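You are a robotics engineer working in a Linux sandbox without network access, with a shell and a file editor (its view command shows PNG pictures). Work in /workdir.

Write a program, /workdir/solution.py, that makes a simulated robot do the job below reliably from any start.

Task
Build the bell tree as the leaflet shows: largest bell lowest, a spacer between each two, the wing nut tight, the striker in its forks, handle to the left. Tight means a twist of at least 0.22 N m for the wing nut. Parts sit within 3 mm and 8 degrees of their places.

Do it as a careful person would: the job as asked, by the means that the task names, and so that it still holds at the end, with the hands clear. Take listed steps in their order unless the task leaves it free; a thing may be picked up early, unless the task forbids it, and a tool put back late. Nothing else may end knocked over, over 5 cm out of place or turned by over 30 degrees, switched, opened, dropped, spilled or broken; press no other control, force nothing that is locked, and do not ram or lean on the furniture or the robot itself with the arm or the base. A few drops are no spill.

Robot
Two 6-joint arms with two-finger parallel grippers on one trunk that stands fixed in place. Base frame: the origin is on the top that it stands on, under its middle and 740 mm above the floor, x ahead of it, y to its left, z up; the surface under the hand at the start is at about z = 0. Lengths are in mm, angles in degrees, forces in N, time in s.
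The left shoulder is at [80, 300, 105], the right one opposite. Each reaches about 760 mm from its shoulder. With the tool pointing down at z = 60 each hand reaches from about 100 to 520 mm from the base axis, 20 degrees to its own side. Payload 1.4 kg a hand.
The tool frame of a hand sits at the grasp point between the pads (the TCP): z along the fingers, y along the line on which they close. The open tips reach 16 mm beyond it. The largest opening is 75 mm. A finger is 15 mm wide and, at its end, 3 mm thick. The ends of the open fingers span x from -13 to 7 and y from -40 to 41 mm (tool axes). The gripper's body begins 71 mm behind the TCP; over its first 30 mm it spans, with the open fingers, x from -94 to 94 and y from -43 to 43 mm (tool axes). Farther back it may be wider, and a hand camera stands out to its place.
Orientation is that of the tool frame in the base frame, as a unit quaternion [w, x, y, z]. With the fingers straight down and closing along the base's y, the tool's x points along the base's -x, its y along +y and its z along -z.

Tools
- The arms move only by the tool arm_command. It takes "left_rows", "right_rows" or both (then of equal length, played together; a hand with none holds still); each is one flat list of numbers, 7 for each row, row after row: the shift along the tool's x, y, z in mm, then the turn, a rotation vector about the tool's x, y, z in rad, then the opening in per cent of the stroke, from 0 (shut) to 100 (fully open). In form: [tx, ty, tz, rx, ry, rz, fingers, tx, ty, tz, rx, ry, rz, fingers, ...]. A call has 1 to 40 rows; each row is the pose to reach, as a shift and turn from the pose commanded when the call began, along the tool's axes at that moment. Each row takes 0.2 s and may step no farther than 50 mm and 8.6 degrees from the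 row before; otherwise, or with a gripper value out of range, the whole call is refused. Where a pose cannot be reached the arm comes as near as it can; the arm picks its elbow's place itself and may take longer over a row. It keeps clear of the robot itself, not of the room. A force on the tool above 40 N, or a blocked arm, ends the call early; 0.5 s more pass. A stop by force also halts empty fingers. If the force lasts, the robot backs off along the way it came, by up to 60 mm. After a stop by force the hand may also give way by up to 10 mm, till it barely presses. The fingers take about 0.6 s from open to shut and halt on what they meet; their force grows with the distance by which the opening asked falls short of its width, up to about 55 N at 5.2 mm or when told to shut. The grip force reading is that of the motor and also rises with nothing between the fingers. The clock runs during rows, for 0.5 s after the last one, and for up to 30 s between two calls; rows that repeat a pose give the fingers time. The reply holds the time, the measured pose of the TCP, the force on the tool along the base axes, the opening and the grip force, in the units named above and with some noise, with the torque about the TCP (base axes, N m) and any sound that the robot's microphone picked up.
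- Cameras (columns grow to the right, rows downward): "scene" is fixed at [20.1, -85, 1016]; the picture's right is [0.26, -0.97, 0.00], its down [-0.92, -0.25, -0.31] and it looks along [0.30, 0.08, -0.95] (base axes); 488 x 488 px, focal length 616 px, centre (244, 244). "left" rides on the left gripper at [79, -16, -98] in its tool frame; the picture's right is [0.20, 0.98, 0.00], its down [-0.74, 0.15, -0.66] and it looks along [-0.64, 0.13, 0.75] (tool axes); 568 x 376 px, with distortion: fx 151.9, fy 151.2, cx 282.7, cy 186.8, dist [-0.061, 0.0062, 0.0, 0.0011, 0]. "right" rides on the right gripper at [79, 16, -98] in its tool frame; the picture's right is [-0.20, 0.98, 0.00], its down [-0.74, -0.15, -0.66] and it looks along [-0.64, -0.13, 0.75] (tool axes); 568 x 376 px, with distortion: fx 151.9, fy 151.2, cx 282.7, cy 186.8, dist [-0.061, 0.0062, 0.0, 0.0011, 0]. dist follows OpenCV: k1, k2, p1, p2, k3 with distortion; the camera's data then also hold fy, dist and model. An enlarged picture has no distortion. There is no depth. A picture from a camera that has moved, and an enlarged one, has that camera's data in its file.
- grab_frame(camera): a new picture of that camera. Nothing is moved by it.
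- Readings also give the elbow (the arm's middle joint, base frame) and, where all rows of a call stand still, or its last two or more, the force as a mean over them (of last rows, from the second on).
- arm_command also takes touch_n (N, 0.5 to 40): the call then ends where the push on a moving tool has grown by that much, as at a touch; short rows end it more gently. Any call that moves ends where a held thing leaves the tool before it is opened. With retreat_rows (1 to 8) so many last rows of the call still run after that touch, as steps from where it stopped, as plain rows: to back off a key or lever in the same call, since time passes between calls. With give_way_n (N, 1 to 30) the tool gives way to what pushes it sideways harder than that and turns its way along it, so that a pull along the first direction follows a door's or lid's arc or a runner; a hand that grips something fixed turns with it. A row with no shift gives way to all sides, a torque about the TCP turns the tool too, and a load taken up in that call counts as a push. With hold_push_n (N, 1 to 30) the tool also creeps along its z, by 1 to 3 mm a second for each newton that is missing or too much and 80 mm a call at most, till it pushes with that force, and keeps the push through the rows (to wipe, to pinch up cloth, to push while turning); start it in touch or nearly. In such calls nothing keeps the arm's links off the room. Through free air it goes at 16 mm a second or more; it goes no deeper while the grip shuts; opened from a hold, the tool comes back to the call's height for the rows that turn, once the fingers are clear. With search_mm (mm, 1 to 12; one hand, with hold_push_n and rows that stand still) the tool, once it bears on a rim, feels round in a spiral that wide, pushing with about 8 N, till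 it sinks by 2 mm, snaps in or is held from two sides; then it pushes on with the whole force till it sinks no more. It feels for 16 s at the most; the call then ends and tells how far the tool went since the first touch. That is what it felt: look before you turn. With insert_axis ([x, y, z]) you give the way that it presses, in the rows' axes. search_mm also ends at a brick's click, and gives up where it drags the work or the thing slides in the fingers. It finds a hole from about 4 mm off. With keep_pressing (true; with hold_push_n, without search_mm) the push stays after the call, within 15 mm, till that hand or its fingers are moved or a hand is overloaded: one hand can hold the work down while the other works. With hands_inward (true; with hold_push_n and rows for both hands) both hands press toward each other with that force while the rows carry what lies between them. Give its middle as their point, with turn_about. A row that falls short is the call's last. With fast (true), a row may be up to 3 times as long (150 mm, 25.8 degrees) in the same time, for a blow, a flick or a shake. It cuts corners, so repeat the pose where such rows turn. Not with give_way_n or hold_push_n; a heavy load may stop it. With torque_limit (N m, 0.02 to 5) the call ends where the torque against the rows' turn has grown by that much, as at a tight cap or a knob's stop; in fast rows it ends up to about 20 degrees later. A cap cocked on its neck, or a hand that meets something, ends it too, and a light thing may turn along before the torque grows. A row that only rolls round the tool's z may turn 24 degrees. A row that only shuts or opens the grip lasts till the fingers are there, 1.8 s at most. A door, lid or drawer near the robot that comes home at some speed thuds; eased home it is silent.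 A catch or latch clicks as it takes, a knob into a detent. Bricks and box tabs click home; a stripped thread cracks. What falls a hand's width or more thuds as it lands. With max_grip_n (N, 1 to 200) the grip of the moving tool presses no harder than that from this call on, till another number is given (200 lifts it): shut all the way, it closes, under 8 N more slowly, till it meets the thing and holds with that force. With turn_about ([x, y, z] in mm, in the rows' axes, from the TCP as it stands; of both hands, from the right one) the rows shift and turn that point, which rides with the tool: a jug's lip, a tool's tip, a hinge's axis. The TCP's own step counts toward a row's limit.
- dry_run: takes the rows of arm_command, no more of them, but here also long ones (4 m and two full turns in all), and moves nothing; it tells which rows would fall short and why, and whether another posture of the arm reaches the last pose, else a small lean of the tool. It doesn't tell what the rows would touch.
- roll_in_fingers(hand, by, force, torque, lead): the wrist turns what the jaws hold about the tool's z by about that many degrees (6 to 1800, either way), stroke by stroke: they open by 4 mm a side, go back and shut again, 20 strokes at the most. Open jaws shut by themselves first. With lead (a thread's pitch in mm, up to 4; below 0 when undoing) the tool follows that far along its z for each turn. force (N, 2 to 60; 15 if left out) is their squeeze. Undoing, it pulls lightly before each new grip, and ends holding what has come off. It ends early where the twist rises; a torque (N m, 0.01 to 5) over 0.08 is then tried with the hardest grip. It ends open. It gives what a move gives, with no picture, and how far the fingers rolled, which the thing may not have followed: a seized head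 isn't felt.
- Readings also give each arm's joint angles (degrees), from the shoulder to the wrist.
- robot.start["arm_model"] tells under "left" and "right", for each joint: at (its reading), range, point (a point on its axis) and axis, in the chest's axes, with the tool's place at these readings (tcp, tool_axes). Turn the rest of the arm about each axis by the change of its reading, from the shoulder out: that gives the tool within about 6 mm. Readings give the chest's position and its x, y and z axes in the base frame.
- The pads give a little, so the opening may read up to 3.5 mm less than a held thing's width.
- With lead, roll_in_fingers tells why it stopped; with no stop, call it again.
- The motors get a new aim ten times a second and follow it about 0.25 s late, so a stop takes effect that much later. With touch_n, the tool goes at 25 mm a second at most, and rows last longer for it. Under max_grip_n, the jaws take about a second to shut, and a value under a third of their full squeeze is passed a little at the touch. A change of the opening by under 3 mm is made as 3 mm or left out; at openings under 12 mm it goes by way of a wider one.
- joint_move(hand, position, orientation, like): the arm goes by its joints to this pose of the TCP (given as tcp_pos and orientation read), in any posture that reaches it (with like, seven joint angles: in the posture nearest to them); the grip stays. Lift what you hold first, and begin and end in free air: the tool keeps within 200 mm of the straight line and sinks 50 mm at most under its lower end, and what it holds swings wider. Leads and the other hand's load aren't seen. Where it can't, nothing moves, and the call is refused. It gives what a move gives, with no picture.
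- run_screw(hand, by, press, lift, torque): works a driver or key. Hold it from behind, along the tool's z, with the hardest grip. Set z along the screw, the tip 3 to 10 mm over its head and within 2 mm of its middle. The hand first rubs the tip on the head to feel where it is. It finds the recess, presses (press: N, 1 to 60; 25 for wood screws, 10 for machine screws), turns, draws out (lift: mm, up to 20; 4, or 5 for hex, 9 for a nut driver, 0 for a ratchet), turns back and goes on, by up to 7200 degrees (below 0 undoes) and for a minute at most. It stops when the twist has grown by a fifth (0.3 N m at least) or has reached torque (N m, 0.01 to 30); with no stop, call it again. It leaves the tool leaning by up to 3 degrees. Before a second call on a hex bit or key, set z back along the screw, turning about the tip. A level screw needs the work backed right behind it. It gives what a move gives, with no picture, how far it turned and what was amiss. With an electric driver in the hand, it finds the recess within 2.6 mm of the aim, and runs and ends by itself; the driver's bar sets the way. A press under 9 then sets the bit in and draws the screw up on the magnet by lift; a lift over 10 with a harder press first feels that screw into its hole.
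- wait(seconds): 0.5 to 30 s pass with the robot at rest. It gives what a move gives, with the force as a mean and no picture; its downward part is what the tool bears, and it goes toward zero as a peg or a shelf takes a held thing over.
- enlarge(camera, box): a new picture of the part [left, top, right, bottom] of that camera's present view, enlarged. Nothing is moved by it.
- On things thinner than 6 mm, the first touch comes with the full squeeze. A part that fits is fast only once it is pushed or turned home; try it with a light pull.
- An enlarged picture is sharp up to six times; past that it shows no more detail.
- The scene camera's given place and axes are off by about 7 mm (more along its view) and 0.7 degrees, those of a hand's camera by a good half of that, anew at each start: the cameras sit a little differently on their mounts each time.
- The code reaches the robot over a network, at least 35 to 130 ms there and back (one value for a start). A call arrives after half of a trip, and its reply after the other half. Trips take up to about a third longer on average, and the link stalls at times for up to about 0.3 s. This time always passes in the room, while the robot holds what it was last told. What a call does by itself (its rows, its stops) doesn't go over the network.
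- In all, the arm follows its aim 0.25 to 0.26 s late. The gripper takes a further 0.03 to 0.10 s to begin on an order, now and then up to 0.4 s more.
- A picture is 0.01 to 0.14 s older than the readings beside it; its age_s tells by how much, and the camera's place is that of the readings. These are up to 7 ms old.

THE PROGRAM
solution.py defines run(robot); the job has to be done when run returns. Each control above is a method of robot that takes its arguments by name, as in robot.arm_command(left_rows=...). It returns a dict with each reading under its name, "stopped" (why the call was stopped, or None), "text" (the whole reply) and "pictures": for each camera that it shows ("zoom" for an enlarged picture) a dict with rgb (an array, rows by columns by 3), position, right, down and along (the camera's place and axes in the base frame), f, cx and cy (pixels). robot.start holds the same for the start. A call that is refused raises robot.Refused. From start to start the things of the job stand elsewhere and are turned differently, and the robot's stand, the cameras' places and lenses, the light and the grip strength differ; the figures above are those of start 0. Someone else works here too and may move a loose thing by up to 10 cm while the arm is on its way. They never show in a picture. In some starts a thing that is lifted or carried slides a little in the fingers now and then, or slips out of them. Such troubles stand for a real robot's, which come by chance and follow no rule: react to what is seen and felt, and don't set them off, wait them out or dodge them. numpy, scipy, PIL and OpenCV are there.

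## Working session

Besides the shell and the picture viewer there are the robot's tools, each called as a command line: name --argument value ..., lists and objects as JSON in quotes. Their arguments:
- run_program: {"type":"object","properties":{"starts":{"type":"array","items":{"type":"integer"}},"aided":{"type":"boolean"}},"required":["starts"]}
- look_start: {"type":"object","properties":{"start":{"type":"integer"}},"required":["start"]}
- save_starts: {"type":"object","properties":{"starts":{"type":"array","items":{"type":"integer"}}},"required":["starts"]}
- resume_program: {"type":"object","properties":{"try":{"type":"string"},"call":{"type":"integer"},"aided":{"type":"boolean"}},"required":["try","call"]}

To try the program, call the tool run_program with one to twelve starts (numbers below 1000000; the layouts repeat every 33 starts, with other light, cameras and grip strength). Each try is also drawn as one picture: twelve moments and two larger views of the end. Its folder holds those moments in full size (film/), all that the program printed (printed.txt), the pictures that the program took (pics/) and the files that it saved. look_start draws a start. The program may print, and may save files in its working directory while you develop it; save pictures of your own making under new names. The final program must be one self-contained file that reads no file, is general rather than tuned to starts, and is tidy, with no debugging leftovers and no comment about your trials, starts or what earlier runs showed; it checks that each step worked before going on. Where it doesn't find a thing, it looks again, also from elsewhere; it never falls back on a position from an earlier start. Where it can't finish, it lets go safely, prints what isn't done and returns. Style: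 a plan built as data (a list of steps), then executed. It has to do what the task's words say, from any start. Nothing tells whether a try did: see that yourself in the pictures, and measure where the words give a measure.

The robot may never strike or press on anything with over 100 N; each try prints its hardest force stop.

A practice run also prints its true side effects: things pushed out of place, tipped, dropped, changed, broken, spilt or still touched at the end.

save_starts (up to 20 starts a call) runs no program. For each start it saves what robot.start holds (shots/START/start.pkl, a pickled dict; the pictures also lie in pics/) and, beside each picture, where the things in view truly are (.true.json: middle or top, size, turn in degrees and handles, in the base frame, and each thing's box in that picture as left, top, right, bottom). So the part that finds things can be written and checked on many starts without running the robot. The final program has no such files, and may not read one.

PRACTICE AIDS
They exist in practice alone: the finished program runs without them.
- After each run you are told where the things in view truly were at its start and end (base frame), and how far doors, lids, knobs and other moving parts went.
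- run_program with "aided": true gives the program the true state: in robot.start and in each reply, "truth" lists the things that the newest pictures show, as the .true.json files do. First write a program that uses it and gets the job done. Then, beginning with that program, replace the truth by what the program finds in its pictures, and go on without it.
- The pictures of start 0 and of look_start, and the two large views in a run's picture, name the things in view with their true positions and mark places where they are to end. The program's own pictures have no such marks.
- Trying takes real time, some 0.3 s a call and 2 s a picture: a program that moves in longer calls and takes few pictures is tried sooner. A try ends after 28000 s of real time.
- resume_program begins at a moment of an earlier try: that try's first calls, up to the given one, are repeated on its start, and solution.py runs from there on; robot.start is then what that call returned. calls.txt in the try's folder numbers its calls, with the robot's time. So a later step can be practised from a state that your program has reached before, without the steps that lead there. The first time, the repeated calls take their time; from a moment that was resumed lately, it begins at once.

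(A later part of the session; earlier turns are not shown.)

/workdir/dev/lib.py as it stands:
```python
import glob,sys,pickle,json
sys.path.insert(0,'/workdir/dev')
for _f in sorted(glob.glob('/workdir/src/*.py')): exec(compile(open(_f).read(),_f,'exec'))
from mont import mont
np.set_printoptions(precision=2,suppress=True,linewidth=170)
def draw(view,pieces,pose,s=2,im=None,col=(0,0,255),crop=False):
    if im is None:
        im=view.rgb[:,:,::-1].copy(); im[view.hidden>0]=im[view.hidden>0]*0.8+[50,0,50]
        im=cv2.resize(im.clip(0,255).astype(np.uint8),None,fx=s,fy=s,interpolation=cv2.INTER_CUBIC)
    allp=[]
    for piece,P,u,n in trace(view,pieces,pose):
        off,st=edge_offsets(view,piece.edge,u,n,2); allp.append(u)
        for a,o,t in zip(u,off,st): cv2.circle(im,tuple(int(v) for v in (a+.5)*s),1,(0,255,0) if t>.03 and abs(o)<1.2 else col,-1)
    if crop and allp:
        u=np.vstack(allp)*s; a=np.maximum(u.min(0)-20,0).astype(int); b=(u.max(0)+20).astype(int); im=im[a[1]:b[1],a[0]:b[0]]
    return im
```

```bash
cd /workdir; cat -n src/k_job.py | cut -c4- | sed -n 260,500p; cat src/z_run.py; cat /tmp/fa.txt /tmp/fb.txt | cut -c1-200
```

```text
260	            height = max(seat_at(stand, arm)[2] - 24, end)
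261	            self.move(arm, on_rod(stand, arm.part, arm.held, heading, height), pace=12, free=False)
262	            if seat_at(stand, arm)[2] > height + 7:
263	                catches += 1
264	                self.wobble(arm, stand, heading)
265	            elif height == end:
266	                return
267	        if seat_at(stand, arm)[2] > min(end + 20, THREAD_FOOT - 6):
268	            raise Trouble(f'the {arm.part} sticks on the rod')
269	        arm.relax()
270	
271	    def back_off(self, arm):
272	        self.withdraw(arm, arm.pose @ Pose(-HOVER * Z))
273	
274	    def stack(self, kind, width):
275	        stand = self.bench.stand
276	        if self.unchecked is None:
277	            arm, (heading, drop) = self.fetch(kind, width)
278	            self.lead_down(arm, self.enter(arm, heading), heading, stand.level() + drop)
279	            self.unchecked = arm, self.release(arm, arm.grasp.opening - 3)
280	            self.back_off(arm)
281	        place = stand.place_for(self.unchecked[1])
282	        stand.stack.append(self.unchecked[1])
283	        try:
284	            self.check([place], (0.5, 0.5, 2, 1, 1, 0.01))
285	        except Exception:
286	            stand.stack.pop()
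287	            raise
288	
289	    def sight_at_stand(self, arm, part, places, slack, across=None):
290	        """Set a part's pose by a look, if it is at one of some places in the stand's frame; tells whether it is.
291	
292	        A long part is looked at across its direction, by the camera that gets the best view of that kind.
293	        """
294	        bench, used, points = self.bench, [], places[0](part.points[::7])
295	        if across is not None:
296	            arm = max(bench.workers(), key=lambda arm: bench.vantage(arm, bench.stand.pose(points), across=across)[1])
297	        for attempt in range(3):
298	            if attempt or across is not None:
299	                bench.view_from(arm, bench.stand.pose(points), used, across)
300	            pose = bench.sight_fitted(arm, part, places, slack)
301	            if pose:
302	                part.pose = pose
303	                return True
304	        return False
305	
306	    def check(self, places, slack, across=None):
307	        """Make sure that the part that was last let go at the stand is in place.
308	
309	        If it is not seen there, it is sought on the table, and if it is not there either, at the stand once more.
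310	        """
311	        arm, part = self.unchecked
312	        if not self.sight_at_stand(arm, part, places, slack, across):
313	            self.unchecked, self.doubtful, self.last_seen = None, self.unchecked, self.bench.stand.pose.p
314	            raise Trouble(f'the {part} is not in its place')
315	        self.unchecked = None
316	        self.bench.fitted.append(part)
317	        return part
318	
319	    def start_nut(self):
320	        if self.unchecked is None:
321	            arm, (first, last) = self.fetch('nut', 0)
322	            stand = self.enter(arm, first)
323	            poses = [on_rod(stand, arm.part, arm.held, heading, NUT_START - 4) for heading in np.arange(first, last - 1, -5)]
324	            arm.follow([arm.solve(pose) for pose in poses], free=False)
325	            arm.relax()
326	            self.unchecked = arm, self.release(arm, WIDE)
327	            self.back_off(arm)
328	        self.nut = self.check(nut_places(NUT_START), NUT_SLACK)
329	
330	    def swing(self, arm, centre, lean, end, step, **options):
331	        """Turn the hand about the rod till it has some heading."""
332	        start = end + wrap(heading_of(arm.pose) - end)
333	        headings = np.linspace(start, end, int(abs(end - start) // step) + 2)[1:]
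334	        path = [arm.solve(pinch(centre, 5, heading, lean)) for heading in headings]
335	        if min(map(joint_room, path)) < 0:
336	            raise Trouble('the hand cannot turn that far')
337	        return arm.follow(path, **options)
338	
339	    def follow_nut(self, arm, trust=0):
340	        """Set the nut's pose right by a look. The turn that it should have is kept if the look is within trust of it."""
341	        bench, nut = self.bench, self.nut
342	        expected = bench.stand.pose.inverse() @ nut.pose
343	        near = [Pose(ROD + Z * expected.p[2], rot_z(expected.yaw + turned)) for turned in (0, 10, -10)]
344	        for places in (near, nut_places(expected.p[2]), nut_places(NUT_START) + nut_places(THREAD_FOOT + 1)):
345	            pose = bench.sight_fitted(arm, nut, places, NUT_SLACK, 0.6)
346	            if pose:
347	                yaw = nut.pose.yaw if abs(wrap(pose.yaw - nut.pose.yaw, 180)) < trust else pose.yaw
348	                nut.pose = Pose(pose.p, rot_z(yaw))
349	                return
350	        raise Trouble('the nut is not seen on the rod')
351	
352	    def tighten_nut(self):
353	        bench, nut, way = self.bench, self.nut, self.planner.turning_way(self.nut)
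354	        if way is None:
355	            raise Trouble('no hand has room to turn the nut')
356	        arm, lean, low, high = way
357	        arm.asked_opening = WIDE
358	        self.approach(arm, lambda stand: pinch(stand(ROD_TIP), 5, high - 10, lean) @ Pose(-HOVER * Z), ROD_END)
359	        self.follow_nut(arm)
360	        self.move(arm, pinch(nut.pose(8 * Z), 5, high - 10, lean))
361	        for stroke in range(60):
362	            self.swing(arm, nut.pose(8 * Z), lean, next_hold(nut.pose.yaw, high)[0], 7)
363	            self.follow_nut(arm, 18 * bool(stroke))
364	            (start, turned), centre = next_hold(nut.pose.yaw, high), nut.pose(8 * Z)
365	            self.swing(arm, centre, lean, start, 7)
366	            arm.settle(pinch(centre, 5, start, lean), 1.8, 2)
367	            if abs(arm.grip(0, max_grip_n=FIRM) - NUT_HOLDS[turned]) > 2.5:
368	                raise Trouble('the fingers missed the nut')
369	            tight = self.turn_nut(arm, centre, lean, low) and abs(arm.opening - NUT_HOLDS[turned]) < 2.5
370	            heading = heading_of(arm.pose)
371	            nut.pose = Pose(nut.pose.p + Z * PITCH * wrap(heading - start) / 360, rot_z(heading - turned))
372	            arm.relax()
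373	            arm.grip(WIDE)
374	            if tight:
375	                self.back_off(arm)
376	                return
377	        raise Trouble('the nut does not come tight')
378	
379	    def turn_nut(self, arm, centre, lean, low):
380	        """Turn the gripped nut on, down to some heading at most; tells whether it has come tight.
381	
382	        It is turned in one go till the twist rises, and from there by small steps for as long as the twist lasts.
383	        """
384	        for _ in range(4):
385	            if self.swing(arm, centre, lean, low, 3, free=False, torque_limit=0.2):
386	                self.running_twists.append(arm.twist())
387	                break
388	            twists = [0.0]
389	            for heading in np.arange(low + wrap(heading_of(arm.pose) - low) - 3, low - 2, -3):
390	                arm.follow([arm.solve(pinch(centre, 5, heading, lean))], hold=2, free=False)
391	                twists.append(arm.twist() - np.median(self.running_twists))
392	                if min(twists[-2:]) > TIGHT - 0.04 and twists[-1] > TIGHT or twists[-1] > 1.5 * TIGHT:
393	                    return True
394	                if len(twists) > 4 and np.mean(twists[-4:]) < 0.06:
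395	                    break
396	            else:
397	                break
398	        return False
399	
400	    def reach_forks(self, arm, roll, along=0.0):
401	        """Bring the hand to where it holds the striker in its forks, or a little along them; gives the stand's pose."""
402	        def at(stand, above):
403	            return in_forks(stand @ Pose(along * X), arm.held, roll, above)
404	
405	        stand = self.approach(arm, lambda stand: at(stand, HOVER), FORKS)
406	        self.move(arm, at(stand, 16), within=1.5)
407	        if arm.part:
408	            self.bench.sight_held(arm)
409	        stand = self.bench.sight_near(arm, FORKS) or stand
410	        self.move(arm, at(stand, 8), within=1.0)
411	        self.move(arm, at(stand, 1), free=False)
412	        if arm.settle(at(stand, 1), 1.2, 2) > 1.5:
413	            arm.relax()
414	        return stand
415	
416	    def leave_forks(self, arm, stand, roll):
417	        self.withdraw(arm, arm.pose.shifted(stand.R @ rot_x(roll) @ Z * HOVER), pace=10)
418	
419	    def lay_striker(self):
420	        if self.unchecked is None:
421	            arm, roll = self.fetch('striker', 0)
422	            stand = self.reach_forks(arm, roll)
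423	            self.unchecked = arm, self.release(arm, arm.grasp.opening - 9)
424	            self.leave_forks(arm, stand, roll)
425	        self.striker = self.check(STRIKER_PLACES, STRIKER_SLACK, self.bench.stand.pose.R[:, 0])
426	
427	    def striker_miss(self):
428	        """How far along its forks the striker is from its place."""
429	        stand = self.bench.stand
430	        if not self.sight_at_stand(None, self.striker, STRIKER_PLACES, STRIKER_SLACK, stand.pose.R[:, 0]):
431	            raise Trouble('the striker is not seen in its forks')
432	        return stand.seen.inverse()(self.striker.pose.p)[0] - STRIKER_PLACE[0]
433	
434	    def centre_striker(self):
435	        """Slide the striker along its forks till it lies as the leaflet shows."""
436	        for tolerance in (1.5, 1.7, 2.0, 2.3):
437	            misses = [self.striker_miss(), self.striker_miss()]
438	            miss = np.clip(np.median(misses + [self.striker_miss()] if np.ptp(misses) > 1.5 else misses), -7, 7)
439	            if abs(miss) < tolerance:
440	                return
441	            way = self.planner.sliding_way(self.striker)
442	            if way is None:
443	                raise Trouble('no hand has room to slide the striker')
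444	            (grasp, roll), arm = way, way[0].arm
445	            arm.grasp, arm.held, arm.asked_opening = grasp, grasp.held(self.striker.at(Pose())), grasp.opening - 9
446	            stand = self.reach_forks(arm, roll, miss / 2)
447	            arm.grip(0, max_grip_n=FIRM)
448	            if arm.holds():
449	                self.move(arm, arm.pose.shifted(Z / 2 - miss * stand.R[:, 0]), within=0.6, free=False)
450	            arm.grip(grasp.opening - 9)
451	            self.leave_forks(arm, stand, roll)
452	        raise Trouble('the striker lies too far to one side')
453	
454	    def clear_hands(self):
455	        for arm in self.bench.arms:
456	            self.bench.park(arm)
457	
458	    def let_go(self):
459	        """Set down what a hand still holds."""
460	        if self.holder():
461	            self.put_down(self.holder())
462	
463	    def recover(self):
464	        """After a step has failed: note a lost part, and lead the hands into the clear."""
465	        for arm in self.bench.arms:
466	            arm.rest()
467	            arm.relax()
468	            if self.bench.stand is None:
469	                continue
470	            at_rod = size((arm.pose(TIP) - self.bench.stand.pose(ROD))[:2]) < 30
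471	            if arm.part and not arm.holds():
472	                part = self.release(arm, arm.grasp.opening)
473	                self.last_seen = part.pose.p * [1, 1, 0]
474	                self.unchecked = (arm, part) if size((part.pose.p - self.bench.stand.pose.p)[:2]) < 90 else None
475	            if arm.part:
476	                rise = (ROD_TOP + 22 if at_rod else HOVER) - arm.load().world()[:, 2].min()
477	                arm.go(arm.within_reach(arm.pose.shifted(max(rise, 0) * Z)), pace=15, free=False)
478	                continue
479	            arm.grip(max(arm.asked_opening, min(arm.opening + 15, STROKE)))
480	            if at_rod and arm.pose.p[2] < ROD_TOP + 45:
481	                self.back_off(arm)
482	            elif arm.pose.p[2] < 60:
483	                self.withdraw(arm, arm.pose.shifted(HOVER * Z))
# ---------------------------------------------------------------- the plan

Step = collections.namedtuple('Step', 'words action arguments', defaults=[()])
ATTEMPTS = 6


def make_plan(job):
    bench = job.bench
    plan = [Step('raise the hands', bench.raise_hands),
            Step('find the stand', bench.find_stand),
            Step('learn where the hands truly are', bench.calibrate_arms),
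            Step('find the parts', bench.find_parts)]
    for width in BELL_WIDTHS:
        plan.append(Step(f'put the {width} mm bell on the rod', job.stack, ('bell', width)))
        if width != BELL_WIDTHS[-1]:
            plan.append(Step(f'put a spacer on the {width} mm bell', job.stack, ('spacer', 0)))
    return plan + [Step('start the wing nut on the thread', job.start_nut),
                   Step('turn the wing nut tight', job.tighten_nut),
                   Step('lay the striker in its forks', job.lay_striker),
                   Step('slide the striker to the middle', job.centre_striker),
                   Step('take the hands away', job.clear_hands)]


def carry_out(job, step, troubles):
    """Try a step till it has worked; gives None, or what stood in its way the last time."""
    for _ in range(ATTEMPTS):
        try:
            step.action(*step.arguments)
            return None
        except troubles as trouble:
            reason = str(trouble)
        with contextlib.suppress(*troubles):
            job.recover()
    return reason


def run(robot):
    job, troubles = Job(robot), (Trouble, robot.Refused)
    plan = make_plan(job)
    for number, step in enumerate(plan):
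        reason = carry_out(job, step, troubles)
        if reason:
            for action in (job.let_go, job.clear_hands):
                carry_out(job, Step('', action), troubles)
            print(f'Stopped: {reason}. Not done: ' + '; '.join(left.words for left in plan[number:]) + '.')
            return
    print('The bell tree is built.')
```

```bash
cd /workdir; cat dev/hooks.py dev/watch.py dev/build.sh dev/sum.sh; cat dev/fake.py | head -150
```

```text
class Proxy:
    def __init__(s,r): s._r=r; s.n=0; s.t=0; s.start=r.start; s.Refused=r.Refused; s.truth={}
    def __getattr__(s,name):
        f=getattr(s._r,name)
        def g(**k):
            out=f(**k); s.n+=1; s.t=out.get('t',s.t) or s.t
            if out.get('stopped'): log('STOP',out['stopped'][:110])
            for l in out['text'].split('\n')*(name!='dry_run'):
                if any(w in l.lower() for w in ('sound','thud','crack','click','short','could not','cannot')) and not l.startswith('stopped'): log('TEXT',l[:50],l[50:130])
            if out.get('truth'): s.truth=out['truth']
            return out
        return g
P=None; NPIC=[0]; DEPTH=[0]
LOG=open('log.txt','w',buffering=1)
def log(*a): print('%d %.0fs'%(P.n,P.t),' '*DEPTH[0]+' '.join(fmt(x) for x in a),file=LOG)
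def fmt(x):
    if isinstance(x,Pose): return '<%s y%.0f t%.0f>'%(x.p,x.yaw,x.tilt)
    if isinstance(x,Part): return '%s%s'%(x,fmt(x.pose))
    if isinstance(x,Arm): return x.hand
    if isinstance(x,Fit): return 'fit%s %.2f/%d'%(fmt(x.pose),x.support,x.count)
    if isinstance(x,float): return '%.2f'%x
    if isinstance(x,(list,tuple)): return '['+' '.join(fmt(y) for y in x[:4])+('..' if len(x)>4 else '')+']'
    if isinstance(x,View): return 'view'
    return str(x)[:90]
def draw(view,pieces,pose,im=None):
    if im is None:
        im=view.rgb[:,:,::-1].copy(); im[view.hidden>0]=im[view.hidden>0]*0.8+[50,0,50]; im=im.clip(0,255).astype(np.uint8).copy()
    for piece,_,u,n in trace(view,pieces,pose):
        off,st=edge_offsets(view,piece.edge,u,n,2)
        for a,o,t in zip(u,off,st): cv2.circle(im,tuple(int(round(v)) for v in a),1,(0,255,0) if t>.03 and abs(o)<1.2 else (0,0,255),-1)
    return im
FITS=[]
_fit_outline=fit_outline
def fit_outline(views,pieces,*a,**k):
    f=_fit_outline(views,pieces,*a,**k)
    if not hasattr(views[0],'coarse'): FITS.append((views,pieces,f))
    return f
_shrunk=View.shrunk
def shrunk(s,f):
    v=_shrunk(s,f); v.coarse=True; return v
View.shrunk=shrunk
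def flush(tag):
    by={}
    for views,pieces,f in FITS:
        for v in views:
            v=getattr(v,'parent',v); key=(id(v),pieces[0].edge,len(pieces[0].points)//50)
            if key not in by or f.support*min(f.count,25)+.5*(len(pieces)-len(by[key][1]))>=by[key][2].support*min(by[key][2].count,25)-.3: by[key]=(v,pieces,f)
    ims={}
    for (i,_,_),(v,pieces,f) in by.items():
        first=i not in ims; ims[i]=draw(v,pieces,f.pose,ims.get(i)); cv2.putText(ims[i],'%.2f/%d'%(f.support,f.count),(5,370-(0 if first else 16)),0,.5,(0,0,255))
    for im in ims.values(): NPIC[0]+=1; cv2.imwrite('d%04d_%03d_%s.jpg'%(P.n,NPIC[0],tag),im)
    out=['%.2f/%d'%(f.support,f.count) for v,p,f in by.values()]; FITS.clear(); return ' '.join(out)
def watch(owner,name,enter=False,args=True):
    f=getattr(owner,name,None) if owner else globals().get(name)
    if f is None: return
    def g(*a,**k):
        t=time.process_time(); shown=[x for x in a[1 if owner else 0:] if not isinstance(x,Bench)] if args else []
        if enter: log('>',name,*shown)
        DEPTH[0]+=1
        try: r=f(*a,**k)
        except Trouble as e: DEPTH[0]-=1; log('TROUBLE in',name,e,flush(name)); raise
        DEPTH[0]-=1; dt=time.process_time()-t
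        if not enter or r is not None or FITS: log(name,*([] if enter else shown),'->',r,flush(name),'cpu %.0f'%dt if dt>2 else '')
        return r
    if owner: setattr(owner,name,g)
    else: globals()[name]=g
exec(open('/workdir/dev/watch.py').read())
_run=run
def run(robot):
    global P
    P=Proxy(robot); t=time.process_time()
    try: _run(P)
    except SystemExit: pass
    finally: log('END cpu %.0f'%(time.process_time()-t))
for n in ('fit_stand','inspect','sight_held'): watch(Bench,n,args=False)
for n in ('calibrate','find_stand','scan'): watch(Bench,n,True)
watch(Bench,'sight_near',args=False)
watch(Arm,'find_fingertips'); watch(None,'guess_leaflet',args=False); watch(None,'guess_stand')
for n in ('take','put_down','sweep','drag','enter','find_again','recover','turn_nut'): watch(Job,n,True)
for n in ('confirm','follow_nut'): watch(Job,n)
watch(Bench,'sight_fitted',args=False); watch(Planner,'turning_way',args=False)
Grasp.__str__=lambda g:'%s lean %d turned %d bank %d short %d at %s'%(g.arm.hand,g.lean,g.turned,g.bank,g.short,g.point)
_survey=Bench.survey
def survey(s,*a,**k):
    r=_survey(s,*a,**k); log('SURVEY',len(r),'missing',s.missing(),'stand',s.stand.pose)
    for i,v in enumerate(r): cv2.imwrite('d%04d_over%d.jpg'%(P.n,i),draw(v,[],Pose()))
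    return r
Bench.survey=survey
def pv(v): return dict(rgb=v.rgb.astype(np.uint8),p=v.pose.p,R=v.pose.R,f=v.f,c=v.centre,hidden=v.hidden)
def pp(p): return (p.kind,p.width,p.pose.p,p.pose.R)
_recognise=recognise
def recognise(view,guesses,reach):
    r=_recognise(view,guesses,reach)
    pickle.dump(dict(view=pv(view),guesses=[pp(g) for g in guesses],reach=reach,out=r and pp(r)),open('rec%04d.pkl'%P.n,'wb')); return r
_refit=refit_closely
def refit_closely(view,part,slack,anchor):
    f=_refit(view,part,slack,anchor)
    log('refit',part.kind,'moved',f.pose(anchor)-part.pose(anchor),'turn',turn_of(f.pose.R@part.pose.R.T),'%.2f/%d'%(f.support,f.count))
    pickle.dump(dict(view=pv(view),part=pp(part),slack=slack,anchor=anchor),open('refit%04d.pkl'%P.n,'wb')); return f
_near=Bench.sight_near
def near(s,arm,points):
    r=_near(s,arm,points)
    if r and arm.part: log(' seat',rot_z(r.yaw-heading_of(arm.pose))@seat_at(r,arm))
    return r
Bench.sight_near=near
_fit_near=fit_near
NEAR=[None]
def fit_near(views,stand):
    f=_fit_near(views,stand); NEAR[0]=dict(views=[pv(v) for v in views],stand=(stand.pose.p,stand.pose.R),stack=[(p.kind,p.width) for p in stand.stack],out=(f.pose.p,f.pose.R),name='near%04d.pkl'%P.n)
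    pickle.dump(NEAR[0],open(NEAR[0]['name'],'wb')); return f
_fit_far=fit_far
def fit_far(view,stand,guesses,doubt):
    f=_fit_far(view,stand,guesses,doubt)
    pickle.dump(dict(view=pv(view),stack=[(p.kind,p.width) for p in stand.stack],guesses=[(g.p,g.R) for g in guesses],doubt=doubt,out=(f.pose.p,f.pose.R),support=f.support),open('far%04d.pkl'%P.n,'wb')); return f
_adjust=adjust
def adjust(sightings):
    r=_adjust(sightings); log('adjust',len(sightings),'misfit %.1f'%r[2],r[1]); return r
_move=Job.move
def move(s,arm,goal,**k):
    _move(s,arm,goal,**k); log('move z%.0f'%goal(TIP)[2],'off',rot_z(-heading_of(goal))@(arm.pose(TIP)-goal(TIP)),'%.1f deg'%size(turn_of(arm.pose.R@goal.R.T)),'op',arm.opening,*(['seat',s.bench.stand.pose.inverse()(arm.load().pose(arm.part.seat*Z))-ROD] if arm.part and not k.get('free',1) else []),'F',np.array(arm.reply[arm.hand+'_ft_force']))
Job.move=move
_swing=Job.swing
def jswing(s,arm,centre,lean,end,step,**k):
    r=_swing(s,arm,centre,lean,end,step,**k)
    log('swing to %.0f at %.0f'%(end,heading_of(arm.pose)),r,'Mz',arm.twist(),'op',arm.opening,'F',np.array(arm.reply[arm.hand+'_ft_force']),'nut',s.nut.pose); return r
Job.swing=jswing
_twist=Arm.twist
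def twist(s):
    if sys._getframe(1).f_code.co_name!='jswing': log('twist',_twist(s),'h %.1f'%heading_of(s.pose),'op',s.opening)
    return _twist(s)
Arm.twist=twist
_feel=Job.feel_tip
def feel_tip(s,arm,stand,heading,aside):
    n=P.n; r=_feel(s,arm,stand,heading,aside)
    log('FEEL',arm.part.kind,arm,'h%.0f lean %d'%(heading,arm.grasp.lean),aside,'->',rot_z(r[0].yaw-heading)@seat_at(r[0],arm),'calls',P.n-n); return r
Job.feel_tip=feel_tip
watch(Job,'wobble',args=False); watch(Job,'striker_miss'); watch(Planner,'sliding_way',args=False)
class Pk(pickle.Pickler):
    def persistent_id(s,o):
        if o is P: return 'P'
        if isinstance(o,type) and globals().get(o.__name__) is o: return o.__name__
class Un(pickle.Unpickler):
    def persistent_load(s,i): return globals()[i]
_carry=carry_out
def carry_out(job,step,troubles):
    if SKIP:
        if step.words!=SKIP[0]: return None
        SKIP.clear()
    log('STEP',step.words)
    with open('snap%04d.pkl'%P.n,'wb') as f: Pk(f).dump((step.words,P.n,job))
    r=_carry(job,step,troubles)
    if r: log('GAVE UP',r)
    return r
SKIP=[]
_Job=Job
def new_job(robot):
    if 'scene' in robot.start.get('pictures',{}): return _Job(robot)
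    path=open('/workdir/dev/resume.txt').read().strip()
    words,P.n,job=Un(open(path,'rb')).load(); SKIP.append(words)
    k=int(path.split('start')[1].split('/')[0])%33
    robot.start=pickle.load(open(f'/workdir/shots/{k}/start.pkl','rb'))
    fresh=_Job(robot)
    for p in job.bench.parts+job.bench.fitted: vars(p).update(vars(Part(p.kind,p.pose,p.width)))
    for a in job.bench.arms:
        if a.grasp: vars(a.grasp).setdefault('short',0); vars(a.grasp).setdefault('good',True)
    for old,new in ((job,fresh),(job.bench,fresh.bench),(job.planner,fresh.planner),*zip(job.bench.arms,fresh.bench.arms)):
        for key,v in vars(new).items(): vars(old).setdefault(key,v)
    return job
_send=Arm.send
def send(s,commands,*a,**k):
    r=_send(s,commands,*a,**k)
    if not r and 'torque grew' not in s.reply['stopped']:
        log('  AT',s.pose,'q',s.q,'F',np.array(s.reply[s.hand+'_ft_force']),'op',s.opening)
        with open('stops.txt','a') as f: print(P.n,s.reply['text'],np.array(commands),file=f)
    return r
Arm.send=send
#!/bin/bash
# build.sh [final]: concatenate the sources into solution.py
cd /workdir
python3 - "$1" <<'P'
import glob,sys,re
s='\n\n\n'.join(open(f).read().strip('\n') for f in sorted(glob.glob('src/*.py')))+'\n'
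if sys.argv[1]!='final':
    s=s.replace('= Job(robot)','= new_job(robot)')
    s+='\n\n# ==== development hooks\nimport sys, time, pickle, os\nnp.set_printoptions(precision=1, suppress=True, linewidth=200)\n'+open('dev/hooks.py').read().replace("exec(open('/workdir/dev/watch.py').read())",open('dev/watch.py').read())
if sys.argv[1]=='x': s+=open('dev/extra.py').read()
open('solution.py','w').write(s); compile(s,'solution.py','exec'); print(s.count('\n'),'lines')
P
#!/bin/bash
# sum.sh RUN: steps and troubles
for d in /workdir/runs/$1_start*; do echo "== $(basename $d)"; grep -E "STEP (find the parts|put the 96|start|turn|lay|take)|TROUBLE|STOP|TEXT|GAVE|> put_down|> drag|> recover|wobble|END|missing \[\[" $d/log.txt | grep -v "would fall short" | cut -c1-${2:-130} | awk '{k=$0; sub(/^[0-9]+ [0-9]+s +/,"",k); sub(/ [0-9.]+\/[0-9]+.*/,"",k); if(k==p){n++}else{if(n)print "   (x" n+1 ")"; n=0; print}; p=k}' | grep -v "> recover"; done
"""Kinematic simulation of the plan from a real survey: perception is perfect, moves teleport."""
import sys; sys.path.insert(0,'/workdir/dev')
from snap import *
import lib,re,os
OUT=[]
def note(s): OUT.append(s)
RND=np.random.RandomState(0)
def follow(s,path,pace=45,hold=1,free=True,**o):
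    if len(path): s.q=np.array(path[-1])+RND.normal(0,.1,6)
    s.sent=s.q; return True
def settle(s,goal,within=1.2,tries=6):
    q=s.solve(goal)
    if joint_room(q)>-1: s.q=q+RND.normal(0,.04,6)
    return pose_gap(s.pose,goal)
def grip(s,opening,**o):
    s.asked_opening=opening; s.opening=opening or s.grasp.width-.5; return s.opening
Arm.follow,Arm.settle,Arm.grip=follow,settle,grip
Arm.relax=Arm.rest=lambda s,*a: None
Arm.refuses=lambda s,pose,stays: BENCH[0].space(s,38,other=parked(BENCH[0].other(s))).berth(pose)<BERTH
BERTH=float(os.environ.get('BERTH',-3)); BENCH=[None]
class F:
    def __init__(s,pose): s.pose,s.support,s.count=pose,1,100
Bench.look=lambda s,*a,**k: None
lib.refit_closely=lambda view,part,slack,anchor: F(part.pose.shifted(RND.normal(0,.6,3)*[1,1,0]))
def inspect(s,arm,guesses,doubt):
    p=guesses[0]; return p.at(p.pose.shifted(RND.normal(0,2,3)*[1,1,0]))
Bench.inspect=inspect
def sight_held(s,arm):
    if RND.rand()<.5: arm.held=arm.held.turned(turn(RND.normal(0,[.5,1.5,.5])),arm.held(arm.grasp.point)).shifted(RND.normal(0,.5,3)*[1,0,1])
    return True
Bench.sight_held=sight_held
Bench.sight_near=lambda s,arm,points: s.stand.pose
Bench.sight_stand=lambda s,arm: s.stand.pose
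Bench.sight_fitted=lambda s,arm,part,places,slack,support=0: s.stand.pose@places[0]
Bench.survey=lambda s,*a,**k: []
Job.bear_down=lambda s,arm,pose: s.move(arm,pose.shifted(-6*Z)) or s.move(arm,pose)
_feel=Job.feel_tip
Job.feel_tip=lambda s,arm,stand,heading,aside: (_feel(s,arm,stand,heading,aside)[0],ROD_TOP if aside[1]==5 else 160)
def miss(s):
    s.k=getattr(s,'k',0)+1; return 4 if s.k<3 else 0
Job.striker_miss=miss
Job.follow_nut=lambda s,arm,trust=0: None
def turn_nut(s,arm,centre,lean,low):
    s.swing(arm,centre,lean,low,3); s.strokes=getattr(s,'strokes',0)+1; return s.strokes>3
Job.turn_nut=turn_nut
_tn=Job.tighten_nut
def tighten(s):
    Arm.grip=lambda a,o,**k: (setattr(a,'asked_opening',o),setattr(a,'opening',o or NUT_HOLDS[sys._getframe(1).f_locals['turned']]),a.opening)[2]
    try: _tn(s)
    finally: Arm.grip=grip
Job.tighten_nut=tighten
def wrap_(name,f):
    g=getattr(Job,name)
    def h(s,*a): f(s,*a); return g(s,*a)
    setattr(Job,name,h)
wrap_('take',lambda s,p,g: note('%s%d'%(g.arm.hand[0],g.lean)+('b%d'%g.bank)*bool(g.bank)+'s'*bool(g.short)+('x%d'%g.point[0])*(p.kind=='striker')))
wrap_('put_down',lambda s,a: note('PUT')); wrap_('drag',lambda s,*a: note('DRAG'))
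def first_snap(run):
    return int(re.search(r'^(\d+) .*STEP put the 96',open('/workdir/runs/%s/log.txt'%run).read(),re.M).group(1))
def simulate(run,seed=0,change=None,only=None):
    job=load(run,first_snap(run)); b=BENCH[0]=job.bench; RND.seed(seed); b.random.seed(seed); OUT.clear(); t=time.process_time(); ok=True
    if change: change(job)
    for step in make_plan(job)[4:]:
        if only and not any(w in step.words for w in only):
            if step.arguments:
                p=job.loose(*step.arguments)[0]; b.parts.remove(p); b.fitted.append(p); b.stand.stack.append(p)
            elif 'start the' in step.words:
                p=job.nut=job.loose('nut',0)[0]; b.parts.remove(p); b.fitted.append(p); p.pose=b.stand.pose@nut_places(NUT_START)[0]
            continue
        note('|'+(str(step.arguments[1] or 's') if step.arguments else step.words.split()[0]))
        def action(step=step):
            try: step.action(*step.arguments)
            except Trouble as e: note('[%s]'%e); raise
        if carry_out(job,Step('',action),(Trouble,)): ok=False; break
    return ('ok  ' if ok else 'FAIL')+' %s L%d s%d '%(run,int(run.split('start')[1])%33,seed)+' '.join(OUT)+' %.0fs'%(time.process_time()-t)
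if __name__=='__main__':
    for run in sys.argv[1:]: print(simulate(run,int(os.environ.get('SEED',0))),flush=True)
```

```bash
cd /workdir; cat src/d_vision.py; cat /tmp/layouts.txt
```

```text
# ---------------------------------------------------------------- pictures

MIXES = {'gold': (0.5, 0.5, -1.0), 'red': (1.0, -1.0, 0.0), 'grey': (1.5, 0.0, -1.5),
         'bright': (0.33, 0.33, 0.33), 'dark': (-0.33, -0.33, -0.33)}


class View:
    """A picture without distortion and the pose of its camera."""

    def __init__(self, picture, pose=None):
        self.rgb = np.asarray(picture['rgb'], np.float32)
        self.pose = pose or camera_pose(picture)
        self.f = float(picture['f'])
        self.centre = np.array([picture['cx'], picture['cy']], float) - 0.5
        self.shape = self.rgb.shape[:2]
        self.hidden = np.zeros(self.shape, np.uint8)
        self.maps = {}

    def depth(self, points):
        return (np.asarray(points, float) - self.pose.p) @ self.pose.R[:, 2]

    def project(self, points):
        v = (np.asarray(points, float) - self.pose.p) @ self.pose.R
        return v[..., :2] / np.maximum(v[..., 2:], 5.0) * self.f + self.centre

    def rays(self, pixels):
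        v = (np.asarray(pixels, float) - self.centre) / self.f
        return unit(np.concatenate([v, np.ones_like(v[..., :1])], -1) @ self.pose.R.T)

    def within(self, pixels, border=2):
        pixels = np.asarray(pixels)
        return ((pixels >= border) & (pixels <= np.array(self.shape[::-1]) - 1 - border)).all(-1)

    def outline(self, points):
        pixels = np.clip(self.project(points), -2e4, 2e4).astype(np.float32)
        return cv2.convexHull(pixels)[:, 0]

    def mask(self, points):
        mask = np.zeros(self.shape, np.uint8)
        if self.depth(points).max() > 5:
            cv2.fillConvexPoly(mask, np.round(self.outline(points) * 8).astype(np.int32), 1, shift=3)
        return mask

    def hide(self, points, margin=2):
        """Leave out of all fits what a convex body covers."""
        disc = cv2.getStructuringElement(cv2.MORPH_ELLIPSE, (2 * margin + 1,) * 2)
        self.hidden |= cv2.dilate(self.mask(points), disc)

    def shown(self, pixels):
        u = np.clip(np.round(pixels).astype(int), 0, np.array(self.shape[::-1]) - 1)
        return self.within(pixels) & (self.hidden[u[..., 1], u[..., 0]] == 0)

    def edge_map(self, edge):
        """A picture that falls by about 1 across an outline of that kind, from inside to outside."""
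        if edge not in self.maps:
            level = cv2.blur(self.rgb.mean(2), (61, 61)) + 30
            image = self.rgb / level[..., None] * 2.2 if edge == 'any' else self.rgb @ np.float32(MIXES[edge]) / level * 1.5
            self.maps[edge] = cv2.GaussianBlur(image, (0, 0), 0.7)
        return self.maps[edge]

    def grain(self, edge):
        if (edge, 'grain') not in self.maps:
            steps = np.atleast_3d(np.diff(self.edge_map(edge)[::4], axis=1))
            self.maps[edge, 'grain'] = float(np.median(np.linalg.norm(steps, axis=2)))
        return self.maps[edge, 'grain']

    def shrunk(self, factor):
        """The same view with its pixels larger by a factor."""
        (cx, cy), scale = (self.centre + 0.5) / factor, {'dsize': None, 'fx': 1 / factor, 'fy': 1 / factor}
        view = View({'rgb': cv2.resize(self.rgb, interpolation=cv2.INTER_AREA, **scale),
                     'f': self.f / factor, 'cx': cx, 'cy': cy}, self.pose)
        view.hidden = cv2.resize(self.hidden, interpolation=cv2.INTER_NEAREST, **scale)
        return view

    def slopes(self, edge, blur):
        if (edge, blur) not in self.maps:
            image = cv2.GaussianBlur(self.edge_map(edge), (0, 0), blur) * blur * 0.3
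            self.maps[edge, blur] = cv2.Sobel(image, -1, 1, 0), cv2.Sobel(image, -1, 0, 1)
        return self.maps[edge, blur]


def camera_pose(picture):
    axes = np.column_stack([picture['right'], picture['down'], picture['along']])
    return Pose(picture['position'], Rotation.from_matrix(axes).as_matrix())


def sample(image, pixels):
    pixels = np.asarray(pixels, np.float32)
    return cv2.remap(image, pixels[..., 0], pixels[..., 1], cv2.INTER_LINEAR, borderMode=cv2.BORDER_REPLICATE)


def inside_by(hull, pixels):
    """How far pixels lie inside a convex outline."""
    along = np.roll(hull, -1, 0) - hull
    keep = np.linalg.norm(along, axis=1) > 1e-3
    inward = unit(along[keep])[:, ::-1] * [-1, 1]
    return (pixels @ inward.T - (hull[keep] * inward).sum(1)).min(1, initial=1e6)


def trace(view, pieces, pose, spacing=5.0):
    """Points along the visible outline of each piece: (piece, points in the part's frame, pixels, normals)."""
    outlines = []
    for piece in pieces:
        world = pose(piece.points)
        facing = piece.facing is None or unit(view.pose.p - world.mean(0)) @ pose.R @ piece.facing > 0.12
        if facing and view.depth(world).min() > 10:
            pixels = view.project(world)
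            order = cv2.convexHull(pixels.astype(np.float32), returnPoints=False)[:, 0]
            if len(order) > 2:
                outlines.append((piece, order, pixels[order], view.depth(world[order])))
    traced = []
    for piece, order, hull, depth in outlines:
        if not piece.edge:
            continue
        along = np.roll(hull, -1, 0) - hull
        length = np.linalg.norm(along, axis=1) + 1e-9
        ends = np.cumsum(length)
        count = int(np.clip(ends[-1] / spacing, 12, 400))
        at = (np.arange(count) + 0.5) * ends[-1] / count
        i = np.searchsorted(ends, at)
        j = (i + 1) % len(order)
        share = 1 - (ends[i] - at) / length[i]
        pixels = hull[i] + along[i] * share[:, None]
        share = (share * depth[i] / (share * depth[i] + (1 - share) * depth[j]))[:, None]
        points = piece.points[order[i]] * (1 - share) + piece.points[order[j]] * share
        normals = unit(along[i])[:, ::-1] * [1, -1]
        keep = view.shown(pixels)
        for other, _, cover, _ in outlines:
            if isinstance(other, Body):
                keep &= ~other.covers(pose.inverse()(view.pose.p), points)
            elif other is not piece and other.layer >= piece.layer and other.facing is None:
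                keep &= inside_by(cover, pixels) < -1.5
        if keep.any():
            traced.append((piece, points[keep], pixels[keep], normals[keep]))
    return traced


def edge_offsets(view, edge, pixels, normals, reach):
    """How far along each normal the edge lies, and how strong it is."""
    steps = np.arange(-reach - 1, reach + 1.01, 0.5)
    lines = pixels[:, None] + steps[None, :, None] * normals[:, None]
    across = normals[:, None, ::-1] * [1, -1]
    image = view.edge_map(edge)
    profile = sum(sample(image, lines + across * k) for k in (-1.5, 0, 1.5)) / 3
    fall = profile[:, :-2] - profile[:, 2:]
    fall = np.linalg.norm(fall, axis=2) if edge == 'any' else fall
    steps = steps[1:-1]
    peak = (fall[:, 1:-1] >= fall[:, :-2]) & (fall[:, 1:-1] > fall[:, 2:])
    merit = peak * np.sqrt(np.maximum(fall[:, 1:-1], 0)) * np.exp(-0.7 * (steps[1:-1] / reach) ** 2)
    i, k = np.arange(len(pixels)), merit.argmax(1) + 1
    a, b, c = fall[i, k - 1], fall[i, k], fall[i, k + 1]
    offsets = steps[k] + np.clip(0.25 * (a - c) / np.minimum(a - 2 * b + c, -1e-6), -0.3, 0.3)
    return offsets, np.where(merit.max(1) > 0, b - 2 * view.grain(edge), 0.0)


class Fit:
    """A part's pose as fitted to pictures, with the share of its outline that was found."""

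    def __init__(self, pose, support, count, shares):
        self.pose, self.support, self.count, self.shares = pose, support, count, shares

    @property
    def evenness(self):
        """The share that was found, with each kind of piece counting the same however long its outline is."""
        kinds = collections.defaultdict(list)
        for piece, share in self.shares.items():
            kinds[piece.layer, piece.weight].append(share)
        return np.mean([np.mean(shares) for shares in kinds.values()] or [0.0])


def fit_outline(views, pieces, start, slack, prior=None, anchor=(0, 0, 0), reaches=(10, 6, 4, 2.5, 2, 2)):
    """Move a part until its outline lies on the edges in the pictures.

    slack: how far the anchor (x, y, z) and the turn (about x, y, z) may be from the prior pose.
    """
    prior, pose, firm = prior or start, start, 1 / np.asarray(slack, float) ** 2
    shares = {}
    for reach in reaches:
        pivot, rows, misses, weights, shares = pose(anchor), [], [], [], {}
        for view in views:
            for piece, points, pixels, normals in trace(view, pieces, pose):
                offsets, strength = edge_offsets(view, piece.edge, pixels, normals, reach)
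                world = pose(points)
                local = (world - view.pose.p) @ view.pose.R
                slope = np.c_[normals, -(normals * local[:, :2]).sum(1) / local[:, 2]] * view.f / local[:, 2:]
                slope = slope @ view.pose.R.T
                rows.append(np.c_[slope, np.radians(np.cross(world - pivot, slope))])
                misses.append(offsets)
                weights.append(np.clip((strength - 0.02) / 0.06, 0, 1) * piece.weight)
                shares.setdefault(piece, []).extend((strength > 0.03) & (np.abs(offsets) < 1.2))
        if not rows:
            break
        rows, misses, weights = np.vstack(rows), np.concatenate(misses), np.concatenate(weights)
        away = np.r_[pivot - prior(anchor), turn_of(pose.R @ prior.R.T)]
        step = np.zeros(6)
        for scale in (1.0, 0.5, 0.3, 0.25):
            w = weights / (1 + ((misses - rows @ step) / (scale * reach)) ** 2) ** 2 / (0.45 * reach) ** 2
            normal = rows.T @ (rows * w[:, None]) + np.diag(firm)
            step = np.linalg.solve(normal, rows.T @ (w * misses) - firm * away)
        pose = pose.turned(turn(step[3:]), pivot).shifted(step[:3])
    found = np.concatenate([[]] + list(shares.values()))
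    return Fit(pose, found.mean() if len(found) else 0.0, int(found.sum()),
               {piece: float(np.mean(hits)) for piece, hits in shares.items()})


def slide_outline(view, pieces, pose, reach):
    """Swing a part about the camera, by up to reach pixels, to where its outline meets the most edge."""
    reach = int(np.clip(reach, 6, 110))
    step = 2 + reach // 30
    blur = step + 0.5
    shifts = block(range(-reach, reach + 1, step), range(-reach, reach + 1, step), [0])[:, :2]
    merit, middle = np.zeros(len(shifts)), []
    for piece, _, pixels, normals in trace(view, pieces, pose, spacing=8.0):
        at = shifts[:, None] + pixels
        du, dv = (np.atleast_3d(sample(image, at)) for image in view.slopes(piece.edge, blur))
        rise, cross = (du * n[:, :1] + dv * n[:, 1:] for n in (normals, normals[:, ::-1] * [1, -1]))
        fall = np.linalg.norm(rise, axis=2) if piece.edge == 'any' else -rise[..., 0]
        merit += (np.clip(fall - np.linalg.norm(cross, axis=2), 0, 0.5) * view.shown(at)).sum(1) * piece.weight
        middle.append(pixels)
    if not middle:
        return pose
    middle = np.vstack(middle).mean(0)
    best = shifts[np.argmax(merit * (1 - 0.15 * (shifts ** 2).sum(1) / reach ** 2))]
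    return pose.turned(swing(view.rays(middle), view.rays(middle + best)), view.pose.p)


051_start132 044_start100 044_start101 044_start102 051_start136 044_start104 044_start105 049_start139 049_start140 049_start141 049_start142 051_start143 049_start144 040_start46 049_start146 049_start147 049_start148 049_start149 049_start150 049_start151 051_start152 042_start54 051_start154 051_start155 051_start156 042_start58 042_start59 042_start60 051_start160 051_start161 051_start162 042_start97 051_start164
```

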